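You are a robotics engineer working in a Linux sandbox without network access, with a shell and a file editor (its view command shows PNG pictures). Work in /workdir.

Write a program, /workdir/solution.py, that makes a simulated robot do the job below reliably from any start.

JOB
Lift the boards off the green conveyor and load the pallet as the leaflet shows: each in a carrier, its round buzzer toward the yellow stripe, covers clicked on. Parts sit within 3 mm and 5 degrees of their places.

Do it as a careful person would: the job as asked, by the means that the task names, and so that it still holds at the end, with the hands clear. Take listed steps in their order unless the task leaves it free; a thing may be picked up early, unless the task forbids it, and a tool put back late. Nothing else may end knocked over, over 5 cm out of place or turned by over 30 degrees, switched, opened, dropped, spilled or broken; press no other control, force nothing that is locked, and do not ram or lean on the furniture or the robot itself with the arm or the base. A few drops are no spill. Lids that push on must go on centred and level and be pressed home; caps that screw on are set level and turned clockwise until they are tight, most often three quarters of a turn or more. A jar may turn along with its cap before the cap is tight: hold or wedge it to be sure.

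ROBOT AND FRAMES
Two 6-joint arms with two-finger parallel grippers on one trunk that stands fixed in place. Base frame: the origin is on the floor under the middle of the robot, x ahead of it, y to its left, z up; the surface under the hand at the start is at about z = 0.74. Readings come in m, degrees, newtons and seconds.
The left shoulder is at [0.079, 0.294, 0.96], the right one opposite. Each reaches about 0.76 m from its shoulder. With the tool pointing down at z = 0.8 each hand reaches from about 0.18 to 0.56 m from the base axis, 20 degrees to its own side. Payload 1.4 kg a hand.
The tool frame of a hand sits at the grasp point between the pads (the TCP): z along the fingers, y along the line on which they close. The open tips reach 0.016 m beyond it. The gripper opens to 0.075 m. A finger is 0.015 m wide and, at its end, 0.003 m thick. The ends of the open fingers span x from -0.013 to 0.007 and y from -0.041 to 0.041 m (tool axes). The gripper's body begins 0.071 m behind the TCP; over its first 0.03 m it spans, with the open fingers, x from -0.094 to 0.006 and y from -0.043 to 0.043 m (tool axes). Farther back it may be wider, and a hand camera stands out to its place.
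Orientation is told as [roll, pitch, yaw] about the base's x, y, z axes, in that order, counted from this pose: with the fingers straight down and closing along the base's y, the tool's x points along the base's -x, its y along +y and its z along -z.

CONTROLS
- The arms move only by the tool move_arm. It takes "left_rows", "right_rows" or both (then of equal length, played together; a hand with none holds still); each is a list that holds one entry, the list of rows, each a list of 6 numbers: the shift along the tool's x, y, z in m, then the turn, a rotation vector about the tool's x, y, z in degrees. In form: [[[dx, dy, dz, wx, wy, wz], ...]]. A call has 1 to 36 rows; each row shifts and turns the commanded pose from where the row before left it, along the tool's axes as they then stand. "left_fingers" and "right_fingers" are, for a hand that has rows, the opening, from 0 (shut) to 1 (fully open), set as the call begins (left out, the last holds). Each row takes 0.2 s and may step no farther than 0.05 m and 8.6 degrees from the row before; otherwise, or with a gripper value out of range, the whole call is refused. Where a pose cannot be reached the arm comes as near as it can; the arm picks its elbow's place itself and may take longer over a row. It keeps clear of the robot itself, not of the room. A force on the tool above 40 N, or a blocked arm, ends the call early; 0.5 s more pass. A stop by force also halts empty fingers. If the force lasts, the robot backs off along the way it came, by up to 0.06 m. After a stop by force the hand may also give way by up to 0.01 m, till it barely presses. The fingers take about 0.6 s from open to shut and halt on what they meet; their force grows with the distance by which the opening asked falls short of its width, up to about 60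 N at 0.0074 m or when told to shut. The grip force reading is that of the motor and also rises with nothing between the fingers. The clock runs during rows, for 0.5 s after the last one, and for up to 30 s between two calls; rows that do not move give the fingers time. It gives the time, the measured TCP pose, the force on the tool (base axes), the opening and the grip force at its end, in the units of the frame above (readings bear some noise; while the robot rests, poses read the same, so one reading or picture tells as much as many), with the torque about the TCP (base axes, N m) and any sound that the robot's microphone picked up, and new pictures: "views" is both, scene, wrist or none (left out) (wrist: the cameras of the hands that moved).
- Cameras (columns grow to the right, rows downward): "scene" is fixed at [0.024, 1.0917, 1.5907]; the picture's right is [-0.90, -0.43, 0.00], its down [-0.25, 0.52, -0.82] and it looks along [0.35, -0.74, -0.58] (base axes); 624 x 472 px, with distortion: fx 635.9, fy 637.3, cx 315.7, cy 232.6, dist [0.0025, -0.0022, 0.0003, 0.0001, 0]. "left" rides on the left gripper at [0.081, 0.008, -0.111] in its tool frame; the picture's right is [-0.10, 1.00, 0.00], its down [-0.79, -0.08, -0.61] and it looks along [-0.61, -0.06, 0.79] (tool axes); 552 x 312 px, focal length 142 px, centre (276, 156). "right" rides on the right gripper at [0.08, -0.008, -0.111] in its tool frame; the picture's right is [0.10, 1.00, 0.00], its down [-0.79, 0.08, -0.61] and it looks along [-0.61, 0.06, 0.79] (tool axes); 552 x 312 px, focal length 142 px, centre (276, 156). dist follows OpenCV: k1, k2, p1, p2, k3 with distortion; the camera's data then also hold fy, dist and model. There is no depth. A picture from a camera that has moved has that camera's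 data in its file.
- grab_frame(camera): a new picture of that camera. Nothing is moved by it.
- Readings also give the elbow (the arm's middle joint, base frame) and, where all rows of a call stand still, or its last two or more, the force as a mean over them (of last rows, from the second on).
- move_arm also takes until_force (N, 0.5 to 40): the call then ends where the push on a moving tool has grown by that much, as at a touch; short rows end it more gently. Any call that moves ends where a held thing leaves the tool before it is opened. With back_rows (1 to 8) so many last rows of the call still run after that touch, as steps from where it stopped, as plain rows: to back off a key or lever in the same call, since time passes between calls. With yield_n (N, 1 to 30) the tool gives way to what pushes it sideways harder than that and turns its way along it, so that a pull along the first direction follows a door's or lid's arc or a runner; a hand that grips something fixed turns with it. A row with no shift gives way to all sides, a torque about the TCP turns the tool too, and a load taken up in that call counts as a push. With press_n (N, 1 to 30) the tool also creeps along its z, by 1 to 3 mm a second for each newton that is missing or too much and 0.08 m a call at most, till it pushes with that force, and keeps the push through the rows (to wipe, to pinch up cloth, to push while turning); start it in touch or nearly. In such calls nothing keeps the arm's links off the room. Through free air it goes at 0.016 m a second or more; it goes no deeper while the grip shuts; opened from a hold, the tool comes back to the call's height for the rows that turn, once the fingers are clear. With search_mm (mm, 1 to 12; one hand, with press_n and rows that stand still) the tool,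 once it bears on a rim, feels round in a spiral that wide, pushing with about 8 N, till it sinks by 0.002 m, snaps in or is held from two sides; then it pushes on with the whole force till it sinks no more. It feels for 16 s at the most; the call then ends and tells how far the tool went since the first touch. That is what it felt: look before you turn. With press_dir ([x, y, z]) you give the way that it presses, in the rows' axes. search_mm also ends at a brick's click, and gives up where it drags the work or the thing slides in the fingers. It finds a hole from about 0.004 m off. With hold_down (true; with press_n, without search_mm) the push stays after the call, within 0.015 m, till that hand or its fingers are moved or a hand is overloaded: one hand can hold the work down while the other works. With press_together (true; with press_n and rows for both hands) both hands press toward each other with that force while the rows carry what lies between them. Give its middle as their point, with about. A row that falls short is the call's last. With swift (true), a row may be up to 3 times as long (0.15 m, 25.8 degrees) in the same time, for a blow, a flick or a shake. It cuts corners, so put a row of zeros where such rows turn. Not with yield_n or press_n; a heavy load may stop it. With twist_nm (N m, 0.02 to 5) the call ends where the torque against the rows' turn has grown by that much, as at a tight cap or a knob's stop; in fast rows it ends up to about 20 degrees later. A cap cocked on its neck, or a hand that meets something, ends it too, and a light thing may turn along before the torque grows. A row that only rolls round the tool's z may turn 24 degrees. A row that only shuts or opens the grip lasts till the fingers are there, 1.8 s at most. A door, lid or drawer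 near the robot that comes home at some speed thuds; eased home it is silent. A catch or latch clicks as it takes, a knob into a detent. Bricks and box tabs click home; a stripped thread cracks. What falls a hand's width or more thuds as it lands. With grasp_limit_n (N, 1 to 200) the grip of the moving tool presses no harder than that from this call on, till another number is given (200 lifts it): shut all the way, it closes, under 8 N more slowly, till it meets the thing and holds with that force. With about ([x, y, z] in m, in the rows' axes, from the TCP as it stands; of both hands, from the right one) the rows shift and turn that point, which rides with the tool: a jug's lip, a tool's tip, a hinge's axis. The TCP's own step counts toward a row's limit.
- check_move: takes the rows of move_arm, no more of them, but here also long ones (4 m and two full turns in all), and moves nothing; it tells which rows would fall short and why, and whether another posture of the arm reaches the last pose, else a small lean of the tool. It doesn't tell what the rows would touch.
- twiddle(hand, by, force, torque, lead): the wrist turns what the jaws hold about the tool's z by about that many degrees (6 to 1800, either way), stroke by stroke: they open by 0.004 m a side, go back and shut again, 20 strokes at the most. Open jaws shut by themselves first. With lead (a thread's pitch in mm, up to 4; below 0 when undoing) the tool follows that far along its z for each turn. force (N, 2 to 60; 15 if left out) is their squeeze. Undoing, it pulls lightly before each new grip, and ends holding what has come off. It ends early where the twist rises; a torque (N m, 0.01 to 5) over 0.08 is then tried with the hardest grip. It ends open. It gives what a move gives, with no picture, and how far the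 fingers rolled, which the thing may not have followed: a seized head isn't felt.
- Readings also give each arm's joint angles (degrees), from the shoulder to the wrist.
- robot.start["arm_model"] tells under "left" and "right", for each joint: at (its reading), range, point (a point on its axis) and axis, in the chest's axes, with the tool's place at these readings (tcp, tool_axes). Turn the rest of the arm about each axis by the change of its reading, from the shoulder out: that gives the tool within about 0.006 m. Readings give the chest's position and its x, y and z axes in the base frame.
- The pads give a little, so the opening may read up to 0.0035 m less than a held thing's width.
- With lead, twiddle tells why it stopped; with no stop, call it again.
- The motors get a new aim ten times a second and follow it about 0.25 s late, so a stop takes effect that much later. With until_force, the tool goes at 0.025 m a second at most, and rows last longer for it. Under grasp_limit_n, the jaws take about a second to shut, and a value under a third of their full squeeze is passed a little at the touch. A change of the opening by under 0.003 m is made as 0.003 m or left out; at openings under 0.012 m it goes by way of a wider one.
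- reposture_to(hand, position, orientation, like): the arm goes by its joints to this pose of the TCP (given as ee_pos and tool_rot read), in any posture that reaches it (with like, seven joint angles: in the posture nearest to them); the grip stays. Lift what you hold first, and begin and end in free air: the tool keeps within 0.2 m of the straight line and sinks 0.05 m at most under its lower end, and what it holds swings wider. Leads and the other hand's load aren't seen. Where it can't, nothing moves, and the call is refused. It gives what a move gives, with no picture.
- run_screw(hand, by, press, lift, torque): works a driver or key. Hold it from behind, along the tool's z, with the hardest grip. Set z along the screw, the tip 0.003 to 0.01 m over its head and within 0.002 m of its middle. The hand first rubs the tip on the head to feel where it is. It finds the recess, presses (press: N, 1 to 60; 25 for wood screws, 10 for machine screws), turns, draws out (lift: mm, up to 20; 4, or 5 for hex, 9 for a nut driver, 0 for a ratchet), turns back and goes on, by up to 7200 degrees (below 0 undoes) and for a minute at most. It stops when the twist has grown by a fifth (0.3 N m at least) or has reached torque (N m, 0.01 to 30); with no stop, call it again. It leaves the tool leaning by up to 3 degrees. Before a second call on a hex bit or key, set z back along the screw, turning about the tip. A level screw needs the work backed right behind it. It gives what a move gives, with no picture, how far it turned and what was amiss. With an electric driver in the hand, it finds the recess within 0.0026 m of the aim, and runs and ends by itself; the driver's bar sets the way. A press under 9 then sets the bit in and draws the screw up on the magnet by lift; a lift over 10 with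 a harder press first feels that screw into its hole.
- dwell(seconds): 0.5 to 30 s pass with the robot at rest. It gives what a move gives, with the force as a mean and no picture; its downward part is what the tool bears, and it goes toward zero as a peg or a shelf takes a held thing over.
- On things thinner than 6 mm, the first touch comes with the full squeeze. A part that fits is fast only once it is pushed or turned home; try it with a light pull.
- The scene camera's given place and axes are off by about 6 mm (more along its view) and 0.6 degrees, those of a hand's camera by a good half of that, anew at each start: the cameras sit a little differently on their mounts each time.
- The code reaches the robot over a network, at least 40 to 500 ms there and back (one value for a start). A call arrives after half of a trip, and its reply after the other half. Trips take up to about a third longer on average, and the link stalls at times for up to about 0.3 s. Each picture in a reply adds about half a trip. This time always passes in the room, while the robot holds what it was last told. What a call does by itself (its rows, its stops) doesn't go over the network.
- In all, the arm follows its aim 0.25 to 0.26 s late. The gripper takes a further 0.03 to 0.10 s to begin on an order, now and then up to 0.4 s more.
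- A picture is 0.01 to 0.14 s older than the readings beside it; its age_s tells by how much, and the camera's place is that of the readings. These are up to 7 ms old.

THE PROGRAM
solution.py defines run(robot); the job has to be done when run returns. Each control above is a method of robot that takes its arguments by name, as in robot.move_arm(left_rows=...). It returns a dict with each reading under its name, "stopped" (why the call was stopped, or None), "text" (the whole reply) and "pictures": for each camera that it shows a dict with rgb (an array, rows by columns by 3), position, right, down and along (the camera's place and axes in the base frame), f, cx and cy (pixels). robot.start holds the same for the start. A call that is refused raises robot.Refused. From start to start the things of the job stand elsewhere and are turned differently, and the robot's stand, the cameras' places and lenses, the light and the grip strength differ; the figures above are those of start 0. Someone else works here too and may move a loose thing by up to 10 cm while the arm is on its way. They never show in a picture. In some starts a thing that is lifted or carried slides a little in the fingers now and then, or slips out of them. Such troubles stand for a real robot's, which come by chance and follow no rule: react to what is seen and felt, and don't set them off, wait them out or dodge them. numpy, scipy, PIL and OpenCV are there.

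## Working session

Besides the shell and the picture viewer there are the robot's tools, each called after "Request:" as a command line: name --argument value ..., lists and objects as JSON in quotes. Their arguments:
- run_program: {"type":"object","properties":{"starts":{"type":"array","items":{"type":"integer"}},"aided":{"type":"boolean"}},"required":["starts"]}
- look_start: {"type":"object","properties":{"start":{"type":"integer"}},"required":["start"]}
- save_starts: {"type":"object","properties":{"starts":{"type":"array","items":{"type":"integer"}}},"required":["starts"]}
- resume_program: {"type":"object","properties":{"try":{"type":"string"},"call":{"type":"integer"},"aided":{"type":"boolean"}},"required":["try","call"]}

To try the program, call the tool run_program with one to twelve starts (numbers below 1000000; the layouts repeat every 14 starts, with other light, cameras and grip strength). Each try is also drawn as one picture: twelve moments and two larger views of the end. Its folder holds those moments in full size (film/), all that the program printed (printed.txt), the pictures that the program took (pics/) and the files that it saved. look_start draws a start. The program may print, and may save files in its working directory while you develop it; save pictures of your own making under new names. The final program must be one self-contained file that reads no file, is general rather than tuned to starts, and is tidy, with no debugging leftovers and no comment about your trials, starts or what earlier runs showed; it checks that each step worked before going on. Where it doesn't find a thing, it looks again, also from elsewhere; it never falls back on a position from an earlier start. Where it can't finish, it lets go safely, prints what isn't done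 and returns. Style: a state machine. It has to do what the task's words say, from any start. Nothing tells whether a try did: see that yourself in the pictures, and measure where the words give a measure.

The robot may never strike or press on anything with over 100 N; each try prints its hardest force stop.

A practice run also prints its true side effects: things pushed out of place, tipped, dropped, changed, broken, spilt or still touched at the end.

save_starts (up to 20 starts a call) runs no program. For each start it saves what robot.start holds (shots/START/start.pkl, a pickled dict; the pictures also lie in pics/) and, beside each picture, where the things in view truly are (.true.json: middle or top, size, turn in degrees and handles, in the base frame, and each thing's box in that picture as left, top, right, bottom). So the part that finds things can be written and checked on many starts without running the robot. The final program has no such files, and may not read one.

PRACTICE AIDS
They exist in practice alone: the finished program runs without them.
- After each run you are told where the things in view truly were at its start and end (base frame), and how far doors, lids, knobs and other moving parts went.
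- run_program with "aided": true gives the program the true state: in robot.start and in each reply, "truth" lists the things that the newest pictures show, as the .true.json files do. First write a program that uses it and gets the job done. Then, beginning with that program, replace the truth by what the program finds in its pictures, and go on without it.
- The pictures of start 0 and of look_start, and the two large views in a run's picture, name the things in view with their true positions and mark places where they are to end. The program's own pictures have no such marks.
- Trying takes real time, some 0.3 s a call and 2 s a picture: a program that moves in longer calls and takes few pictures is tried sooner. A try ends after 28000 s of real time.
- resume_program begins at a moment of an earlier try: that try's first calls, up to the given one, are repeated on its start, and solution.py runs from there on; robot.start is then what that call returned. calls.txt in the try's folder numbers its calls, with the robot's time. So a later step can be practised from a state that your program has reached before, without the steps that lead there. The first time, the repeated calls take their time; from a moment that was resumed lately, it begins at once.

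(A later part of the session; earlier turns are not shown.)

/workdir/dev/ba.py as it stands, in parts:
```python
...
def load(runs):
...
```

```bash
cd /workdir/dev; cat dbg.py rec.py replay.py show.sh t30.py; cat ../solution.py; ls /workdir /workdir/runs | head -80
```

```text
import numpy as np, cv2, pickle, glob
np.set_printoptions(precision=2,suppress=True,linewidth=200)
def build(parts=None):
    import types
    src=''.join(open(f).read() for f in sorted(glob.glob('/workdir/dev/src/*.py')) if parts is None or f.split('/')[-1][0] in parts)
    open('/tmp/main_built.py','w').write(src)
    import sys; m=types.ModuleType('main'); sys.modules['main']=m; exec(compile(src,'/tmp/main_built.py','exec'),m.__dict__); return m
def things(r):
    th=r.get('truth') or []; return th['things'] if isinstance(th,dict) else th
def draw(m,v,items,others=(),scale=3,box='auto',gamma=.8,pad=8):
    im=cv2.resize((255*(v.rgb.clip(0,255)/255)**gamma).astype(np.uint8),None,fx=scale,fy=scale,interpolation=cv2.INTER_CUBIC); Q=[]
    for i,it in enumerate(items):
        p=m.edge_points(v,list(items)+list(others),it,9999)[0]
        q=(v.project(m.apply(it[1],p))+.5)*scale-.5; Q.append(q)
        for x,y in q.round().astype(int): im[y:y+1+(scale>3),x:x+1+(scale>3)]=[(255,0,0),(255,0,255),(0,255,0),(0,255,255)][i%4]
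    q=np.vstack(Q) if Q else []
    if box=='auto':
        if len(q): lo=np.maximum(q.min(0)-pad*scale,0).astype(int); hi=(q.max(0)+pad*scale).astype(int); im=im[lo[1]:hi[1],lo[0]:hi[0]]
    elif box: im=im[box[1]*scale:box[3]*scale,box[0]*scale:box[2]*scale]
    return im
def sheet(ims,out='/tmp/a.png',cols=2,size=None):
    if size: ims=[cv2.resize(i,None,fx=min(size/i.shape[1],size*.8/i.shape[0]),fy=min(size/i.shape[1],size*.8/i.shape[0]),interpolation=cv2.INTER_AREA) for i in ims]
    H=max(i.shape[0] for i in ims);W=max(i.shape[1] for i in ims)
    m=np.zeros((H*((len(ims)+cols-1)//cols),W*cols,3),np.uint8)
    for k,i in enumerate(ims): m[k//cols*H:k//cols*H+i.shape[0],k%cols*W:k%cols*W+i.shape[1]]=i
    cv2.imwrite(out,m[...,::-1])
import pickle, sys, numpy as np
from dbg import *
class Rec:
    def __init__(s,robot,replay=None):
        s.old=pickle.load(open(f'/workdir/runs/{replay[0]}/log.pkl','rb'))[:replay[1]+1] if replay else []
        s.r=robot; s.start=s.old[0][2] if replay else robot.start; s.Refused=robot.Refused; s.log=[('start',{},dict(s.start))]; s.f=open('dev.txt','w')
    def __getattr__(s,n):
        def f(**k):
            if len(s.log)<len(s.old):
                n0,k0,r=s.old[len(s.log)]; assert n0==n,(len(s.log),n0,n)
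                for key in k0:
                    if key.endswith('rows') and key!='back_rows' and (np.shape(k0[key])!=np.shape(k.get(key)) or not np.allclose(k0[key],k[key],atol=1e-4)): print('REPLAY DIFFERS',len(s.log),file=s.f)
            else: r=getattr(s.r,n)(**k)
            s.log.append((n,k,dict(r)))
            extra=[l for l in r['text'].split('\n') if not l.startswith(('left','right','chest','time_s','stops so'))]
            if n!='grab_frame' and (extra or r['stopped']): s.p('   reply','STOP' if r['stopped'] else '',' ; '.join(extra)[:300])
            return r
        return f
    def p(s,*a):
        if len(s.log)>=len(s.old): print(f'[{len(s.log)-1}]',*a,file=s.f,flush=True)
    def truth(s,name,near):
        for n,k,r in s.log[::-1]:
            c=[t for t in things(r) if name in t['name']]
            if c:
                t=min(c,key=lambda t:np.hypot(*(np.array(t['centre'][:2])-near[:2,3]))); return t['centre'],t['yaw']+90,t['tilt'],t['foot_top_z']
    def save(s): pickle.dump(s.log,open('log.pkl','wb'))
def hook(m,rec):
    import os; os.makedirs('fits',exist_ok=True); fit=m.fit; cnt=[0]
    def f(view,shape,T,sig,others=(),*a,**k):
        T2,q=fit(view,shape,T,sig,others,*a,**k); cnt[0]+=1
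        cv2.imwrite(f'fits/{len(rec.log)-1:03d}_{cnt[0]:03d}_q{q*100:.0f}.png',draw(m,view,[(shape,T2)],others,4,pad=20)[...,::-1])
        return T2,q
    m.fit=f
from rec import *
import types,sys,os
class End(Exception): pass
class Dummy:
    Refused=Exception; start=None
    def __getattr__(s,n): raise End()
def replay(run,upto=None,current=False,quiet=True):
    "re-run a logged try offline; gives the module, the job, and all fits"
    if current: m=build()
    else:
        m=types.ModuleType('main'); sys.modules['main']=m; exec(compile(open(f'/workdir/runs/{run}/main.py').read(),'main','exec'),m.__dict__)
    cwd=os.getcwd(); os.chdir('/tmp'); rec=Rec(Dummy(),(run,upto or 99999)); os.chdir(cwd)
    m.P=(lambda *a:None) if quiet else (lambda *a:print(f'[{len(rec.log)-1}]',*a)); m.TRUTH=rec.truth; fits=[]; fit=m.fit
    def f(view,shape,T,sig,others=(),reaches=m.WIDE,ground='table'):
        T2,q=fit(view,shape,T,sig,others,reaches,ground)
        name=next((k for k,v in m.SHAPES.items() if v is shape),'hand' if shape is view.hand[0] else 'pallet')
        fits.append(dict(call=len(rec.log)-1,view=view,camera=view.camera,shape=shape,name=name,T0=T,T=T2,q=q,others=list(others),ground=ground,by=sys._getframe(1).f_code.co_name,side=job.arm.side,mount=job.arm.mount,truth=things(rec.log[-1][2])))
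        return T2,q
    m.fit=f; job=m.Job(rec)
    try: job.run()
    except End: pass
    m.fit=fit
    return m,job,fits
#!/bin/bash
# show.sh run from to [pattern]
sed 's/  */ /g; s/ in the//; s/ slot//; s/\[ /[/g' /workdir/runs/$1/dev.txt | awk -F'[][]' "\$2>=$2 && \$2<=$3" | grep -E "${4:-.}" | cut -c1-${5:-170}
from ba import *
p,data=pickle.load(open('/tmp/ba.pkl','rb'))
m=build('abcde'); S=m.SHAPES; SEAT=dict(carrier=13,board=34.4,cover=31.85)
def comp(parts): return m.joined([(m.PALLET,np.eye(4))]+[(S[n],pl) for n,pl in parts],(m.PALLET,S['carrier']))
for run in sys.argv[1:]:
  for d in pickle.load(open(f'/tmp/views_{run}.pkl','rb')):
    F={f['by'] if f['name']!='pallet' else 'pallet':f for f in d['fits']}
    if 'check' not in F: continue
    v=mkview(d); f=F['check']; parts=[(n,m.levelled(pl,SEAT[n.split()[-1]]*MM)) for n,s,pl in d['load']]
    Tp,q=m.fit(v,comp(parts),F['pallet']['T']@m.shift(0,0,-1),m.units(5,5,3,.6,.6,2),[v.hand],m.WIDE[2:])
    name,pl=parts[-1]; base=m.shift(m.SLOT_X,d['load'][-1][1]*m.SLOT_PITCH,SEAT[name.split()[-1]]); s=''
    if name!='carrier':
        i=[k for k,x in enumerate(d['load']) if x[0]=='carrier' and x[1]==d['load'][-1][1]][0]
        Tc,qc=m.fit(v,S['carrier'],Tp@parts[i][1],m.units(.7,.7,.05,.02,.02,.5),[v.hand,(comp(parts[:i]+parts[i+1:]),Tp)],m.NARROW)
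        s=f'carrier {m.offset(Tp@base,Tc)[[0,1,5]]} {qc:.2f}'; base=m.levelled(m.inverse(Tp)@Tc,base[2,3])
    T,q2=m.fit(v,S[name],Tp@base,m.units(3,3,3,4,4,2),[v.hand,(comp(parts[:-1]),Tp)],m.WIDE[2:])
    print(run[4:],d['call'],name[:7],d['load'][-1][1],f'{q:.2f} {q2:.2f}',m.offset(Tp@base,T),s)
import sys; sys.path.insert(0,'/workdir/dev')
from rec import *
def run(robot):
    m=build(); robot=Rec(robot); m.P=robot.p; m.TRUTH=robot.truth
    open('main.py','w').write(open('/tmp/main_built.py').read())
    try: m.run(robot)
    finally: robot.save()
/workdir:
dev
pics
runs
shots
solution.py
start0

/workdir/runs:
002_start0
005_start12
005_start3
005_start5
006_start3
006_start5
007_start0
007_start1
007_start2
007_start3
007_start4
007_start5
007_start6
008_start10
008_start11
008_start12
008_start13
008_start7
008_start8
008_start9
009_start0
010_start0
010_start4
011_start5
012_start0
013_start0
014_start0
015_start0
015_start3
016_start0
016_start12
016_start3
016_start4
```

View /workdir/start0/pics/000_scene.png

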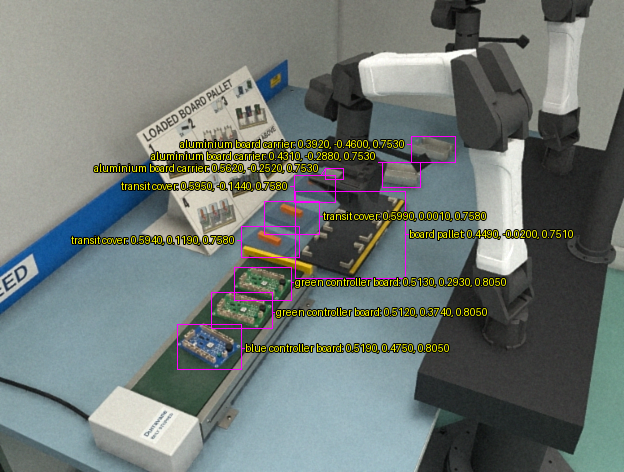

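```bash
cd /workdir/dev; grep -n "SEAT\|CHECK  *[a-z]" ../runs/016_start4/dev.txt | grep -v "^.*\] CHECK" | cut -c1-150 | sed 's/  */ /g' | head -20; ./show.sh 016_start4 100 175 "to |miss|SEAT|held" 130
```

```text
38:[33] SEAT carrier in the left slot
66:[48] CHECK carrier in the left slot [ 0.81 -0.49 1.12 -1.82 -0.72 0.19] 0.75 0.81 ([0.423, 0.087, 0.766], -3.0, 0, [0.753, 0.779]) ([0.413, -0.
99:[68] SEAT carrier in the middle slot
119:[79] CHECK carrier in the middle slot [-0.22 -0.03 1.35 0.05 -1.19 0.41] 0.74 0.78 ([0.416, -0.017, 0.766], -3.0, 0, [0.753, 0.779]) ([0.413,
136:[91] SEAT carrier in the right slot
164:[104] CHECK carrier in the right slot [ 0.36 0.36 3.03 -0.46 -1.72 0.02] 0.75 0.75 ([0.411, -0.121, 0.766], -3.0, 0, [0.753, 0.779]) ([0.413,
184:[117] SEAT green board in the right slot
241:[140] CHECK green board in the right slot [ 1.82 -1.36 1.55 -0.56 -1.23 0.21] 0.65 0.75 ([0.412, -0.123, 0.781], -3.0, 0, [0.775, 0.788]) ([0.
263:[156] SEAT blue board in the middle slot
286:[167] CHECK blue board in the middle slot [ 0.47 1.8 1.17 1.29 -0.67 -0.71] 0.72 0.75 ([0.416, -0.015, 0.783], -3.0, 3, [0.775, 0.791]) ([0.
305:[181] SEAT green board in the left slot
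345:[198] CHECK green board in the left slot [-3.21 1.1 -1.51 -0.51 1.42 0. ] 0.73 0.7 ([0.419, 0.087, 0.783], -3.0, 2, [0.775, 0.791]) ([0.413
372:[216] SEAT cover in the middle slot
385:[221] SEAT cover in the middle slot
428:[239] CHECK cover in the middle slot [ 0.41 0.84 1.11 -1.14 -1.47 -0.68] 0.68 0.71 ([0.418, -0.017, 0.791], -3.0, 0, [0.773, 0.81]) ([0.413, -
451:[254] SEAT cover in the left slot
538:[285] CHECK cover in the left slot [ 0.24 -0.09 -2.27 -1.09 -1.35 -0.43] 0.8 0.79 ([0.424, 0.086, 0.79], -3.0, 0, [0.772, 0.808]) ([0.413, -0.01
557:[298] SEAT cover in the right slot
599:[314] CHECK cover in the right slot [-0.42 -1.02 -0.12 -1.65 -0.89 0.12] 0.75 0.81 ([0.411, -0.122, 0.79], -3.0, 0, [0.772, 0.808]) ([0.413, -0
[100] to -2 [1.08 0.13 5.01 -0.25 -0.6 -0.16] [-0.41 1.73 -0.48 -1.35 -1.21 -0.8 ]
[101] held 0.63 0.62 [2.51 -0.43 -1.58 -2.26 -1.23 -0.68]
[101] miss [1.35 0.18 2.52 -0.25 -0.96 -0.39] [-2.4 0. 3.4]
[114] held 0.59 0.55 [0.25 0.11 0.4 0.17 0.07 0.02]
[117] held 0.61 0.7 [0.15 0.08 0.13 0.04 0.34 -0.03]
[117] miss [7.98 6.8 76.72 -0.4 -0.22 0.52] [-2.5 3.3 -1.3]
[117] SEAT green board right
[118] to 16.6 [0.23 1.48 0.56 0.1 0.05 0.04] [0.27 1.43 0.19 -0.64 0.56 0.44]
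[119] held 0.59 0.63 [0.01 0.04 0.24 0.13 0.35 -0.1 ]
[119] miss [0.25 1.49 16.73 0.38 -0.42 -0.06] [-1.4 2.3 0.6]
[120] to 8.6 [-1.2 0.85 0.21 0.42 0.17 -0.07] [0.01 1.2 0.69 -1.3 -0.79 0.45]
[121] held 0.64 0.63 [0.15 0.05 0.24 0.25 0.07 -0.08]
[121] miss [-0.96 0.89 8.35 0.68 -0.06 0.01] [-0.9 1. 0.5]
[122] to 4.4 [0.02 1. -0.15 0.14 0.09 0.11] [-0.19 0.51 0.56 -1.16 -0.77 0.26]
[123] held 0.63 0.65 [0.1 0.15 0.28 0.27 0.31 0.04]
[123] miss [-2.52 -0.37 4.57 -0.02 0.19 -0.19] [0.9 -1.3 2.9]
[124] to 0.6 [0.03 -0.56 3.81 -0.23 -0.1 0. ] [-0.26 1.7 -0.53 -1.16 0.21 0.14]
[125] held 0.64 0.66 [0.18 0.19 0.23 0.26 0.38 0.09]
[125] miss [-1. -1.24 4.07 -0.27 0.04 -0.09] [0. -0.7 2.9]
[126] to 10.6 [0.17 -0.1 -3.52 0.05 0.1 -0.01] [-0.23 -1.49 -0.85 0.45 0.6 -0.19]
[127] held 0.63 0.66 [0.1 0.11 0.31 0.2 0.34 0.07]
[127] miss [-1.34 -0.57 5.84 0.09 0.28 0. ] [-0.7 0.7 -1.5]
[128] to 5.6 [-0.9 0.09 -1.72 0.15 0.24 0.07] [-0.28 -1.61 0.82 -1.22 0.63 -0.66]
[129] held 0.64 0.66 [0.2 0.1 0.28 0.14 0.32 0.09]
[129] miss [-1.52 -0.12 4.44 -0.1 0.03 -0.08] [2. -3.9 -1.5]
[130] to 0.4 [0.54 -1.52 2.48 -0.24 -0.14 -0.08] [-0.3 1.28 -0.43 -1.24 0.65 -0.57]
[131] held 0.65 0.66 [0.1 0.1 0.26 0.17 0.46 0.02]
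[131] miss [0.49 -1.56 3.59 -0.28 0.02 -0.14] [-2.6 4.1 -0.1]
[132] to 10.6 [0.67 -0.25 -3.46 -0.04 0.15 -0.01] [-0.15 -1.96 -0.61 0.52 0.78 -0.15]
[133] held 0.65 0.66 [0.11 0.15 0.22 0.26 0.39 0.1 ]
[133] miss [-0.55 -0.01 6.1 0.09 -0.03 -0.06] [1.7 -3. -0.2]
[134] to 2.1 [0.7 -1.35 -0.64 -0.37 -0.45 0.02] [-0.34 1.41 -0.12 0.06 0.13 -0.07]
[135] held 0.68 0.65 [0.02 0.08 0.4 0.15 0.06 0. ]
[135] miss [1.3 -1.83 2.76 -0.58 -0.7 -0.14] [-0.4 -1. 3.4]
[136] to -1.2 [1.44 -2.14 3.75 -0.56 -0.65 0.03] [-0.34 1.72 -1.18 1.12 -0.87 0.34]
[137] held 0.66 0.66 [0.05 0.09 0.42 0.11 -0.02 -0.02]
[137] miss [1.37 -1.88 2.67 -0.59 -0.75 -0.15] [-1.9 3. 1.3]
[153] held 0.64 0.69 [0.79 0.37 2.57 0.74 -0.03 0.4 ]
[156] held 0.67 0.68 [0.5 0.26 2.71 0.82 0.19 0.28]
[156] miss [1.9 -1.56 76.41 0.18 0.31 0.49] [-3.4 3.5 -0.5]
[156] SEAT blue board middle
[157] to 16.6 [-2.8 1.67 -1.79 0.28 0.16 0.1 ] [0.08 1.61 0.13 -0.67 0.09 -0.58]
[158] held 0.63 0.68 [0.68 0.22 2.55 0.78 0.26 0.25]
[158] miss [-1.03 1.52 14.53 0.29 0.37 0.14] [0.5 0.9 0.9]
[159] to 8.6 [-1.67 2.09 -2.21 0.36 0.36 0.18] [0.2 1.35 0.54 -0.95 0.05 -0.62]
[160] held 0.62 0.69 [0.59 0.2 2.65 0.73 0.22 0.24]
[160] miss [-1.77 2.02 6.2 0.28 0.45 0.12] [-0.7 1.2 1.2]
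[161] to 5.6 [0.34 0.42 -2. 0.08 -0.05 -0.16] [0.27 1.23 0.16 -0.55 0.34 -0.36]
[162] held 0.63 0.71 [0.52 0.2 2.74 0.74 0.23 0.23]
[162] miss [-0.06 0.68 3.49 0.1 -0. -0.24] [1.6 -1.4 0.4]
[163] to -0.5 [0.13 0.81 2.86 0.28 -0.22 -0.14] [0.2 1.64 0.74 -1.1 -0.14 0.61]
[164] held 0.63 0.71 [0.62 0.15 2.69 0.72 -0.14 0.17]
[164] miss [0.15 0.56 2.67 0.32 -0.56 -0.38] [1.5 -1.7 6.1]
```

```bash
cd /workdir/dev; grep -h "reply" ../runs/01[2-6]*/dev.txt | sed 's/^\[[0-9]*\] *//' | cut -c1-230 | sed 's/[0-9]\+/N/g' | sort | uniq -c | sort -rn | head -20; python3 -c "
import pickle
L=pickle.load(open('/workdir/runs/016_start4/log.pkl','rb'))
r=[x for x in L if 'heard' in x[2]['text']]
print(r[0][2].keys()); print([ (k,v) for k,v in r[0][2].items() if 'snap' in str(v) and k!='text'])
"; ./show.sh 016_start3 40 75 "reply|miss|to |[A-Z][A-Z]" 150; ls ../shots | head -40 | tr '\n' ' '; du -sh /workdir/runs; df -h /workdir | tail -1
```

```text
      5 reply  heard: snap
      1 reply STOP stopped in row N (right hand): the held thing left the tool; the commanded pose is now the measured one
      1 reply STOP heard: thud ; stopped in row N (right hand): the held thing left the tool; the commanded pose is now the measured one
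      1 reply STOP heard: snap ; stopped in row N (right hand): the arm was blocked; the commanded pose is now the measured one
      1 reply STOP heard: snap ; stopped in row N (left hand): the arm was blocked; the commanded pose is now the measured one
      1 reply None | the left tool went since the first touch: [N.N, -N.N, -N.N]
      1 reply None | every row is in reach
      1 reply  heard: pop
dict_keys(['stopped', 'text', 'time_s', 'left_ee_pos', 'left_tool_rot', 'left_force', 'left_mean force', 'left_moment', 'left_gripper_width', 'left_grasp_force', 'left_joint angles', 'left_elbow', 'right_ee_pos', 'right_tool_rot', 'right_force', 'right_mean force', 'right_moment', 'right_gripper_width', 'right_grasp_force', 'right_joint angles', 'right_elbow', "right joints allow a turn about the tool's z of", 'chest position', 'chest axes', 'heard', 'truth', 'pictures'])
[('heard', 'snap')]
[43] CARRY carrier left
[46] miss [2.02 1.26 53.94 0.28 -1.53 0.31] [-3. -3.1 -1.7]
[46] SEAT carrier left
[47] to 20.5 [0.79 0.91 11.15 0.75 -0.15 -0.03] [-0.11 1.81 0.97 -1.75 -0.12 0.47]
[48] miss [-0.43 2.35 32.55 0.87 0.62 0.07] [-0.7 0.6 5.9]
[49] to 12.5 [-0.15 3.96 17.51 0.96 -0.39 0.29] [0.19 2.55 1.73 -2.81 1.17 0.51]
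[50] miss [0.2 2.62 29.4 1.46 4.31 -0.2 ] [0.4 0.1 9.3]
[51] to 12.5 [3.24 3.57 19.4 1.06 -1.11 0.2 ] [0.22 0.5 1.69 -2.55 0.92 0.68]
[52] miss [0.68 2.97 29.84 0.85 4.47 0.09] [1.6 2.4 5.6]
[53] to 12.5 [3.97 3.46 18.43 0.95 -1.49 -0. ] [0.12 0.84 1.64 -2.46 0.44 0.63]
[54] miss [1.66 3.31 29.86 0.81 4.67 0.19] [-0.4 2.3 7.2]
[55] to 12.5 [8.46 6.55 17.64 1.89 -1.74 -0.37] [0.37 0.66 2.28 -1.94 0.46 0.49]
[56] miss [6.66 6.49 29.45 1.82 3.99 -0.28] [0.3 -0.2 6. ]
[57] to 12.5 [10.56 7.55 13.48 2.38 -2.33 -0.46] [0.53 0.64 1.8 0.18 0.11 -0.49]
[58] miss [10.32 7.87 25.58 2.62 -1.24 -0.35] [0.7 0.9 5.1]
[59] to 12.5 [10.48 7.92 12.31 2. -2.73 -0.53] [0.41 2.41 1.93 2.18 -0.81 -0.55]
[60] miss [10.76 8.13 25.54 2.1 -1.01 -0.49] [1. -0.2 7.1]
[61] to 12.5 [11.96 8.24 13.04 2.08 -3.4 -0.67] [0.34 2.71 1.74 2.45 -1.7 -0.46]
[62] miss [12.19 8.59 25.32 2.11 -1.24 -0.77] [-0.1 0. 8.4]
[62] CARRY carrier left
[65] miss [-10.18 -6.48 33.96 -2.1 1.79 0.45] [1.2 2. -1.8]
[65] SEAT carrier left
[66] to 20.5 [-2.44 -3.77 1.76 -0.99 0.12 0.19] [-0.33 2.62 1.1 -2.55 -0.38 -0.09]
[67] miss [-5.48 -2.09 25.27 -0.51 0.67 0.93] [-1.3 -1.8 6.4]
[68] to 12.5 [0.8 -1.34 12.54 -0.82 -0.6 0.21] [-0.44 3.67 -0.21 -3.85 -1.04 1.18]
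[69] miss [0.36 -1.67 25.38 -0.99 0.72 0.29] [-4.9 -5.1 8.9]
[70] to 12.5 [1.85 -1.25 12.11 -1.47 -1.46 0.09] [-0.35 3.61 2.09 -3.91 -2.43 1.66]
[71] miss [4.54 -1.23 24.86 -1.94 0.29 -0.73] [-4.8 -2.6 11.9]
[72] to 12.5 [6.41 -0.34 15.15 0.13 -2.48 -0.81] [-0.19 1.02 1.46 -2.21 -2.83 0.79]
[73] miss [5.84 -0.35 25.6 0.03 -0.19 -0.86] [-1.1 -0.2 7.8]
[74] to 12.5 [8.18 1.67 12.07 -0.12 -3.22 -0.54] [-0.11 3.68 1.5 -0.62 -3.75 0.87]
[75] CARRY carrier left
0 1 10 11 12 13 14 15 16 17 18 19 2 20 21 22 23 24 25 26 27 28 29 3 30 31 32 33 4 5 6 7 8 9 1.3G	/workdir/runs
/dev/vda        252G  3.6G   78G   5% /
```

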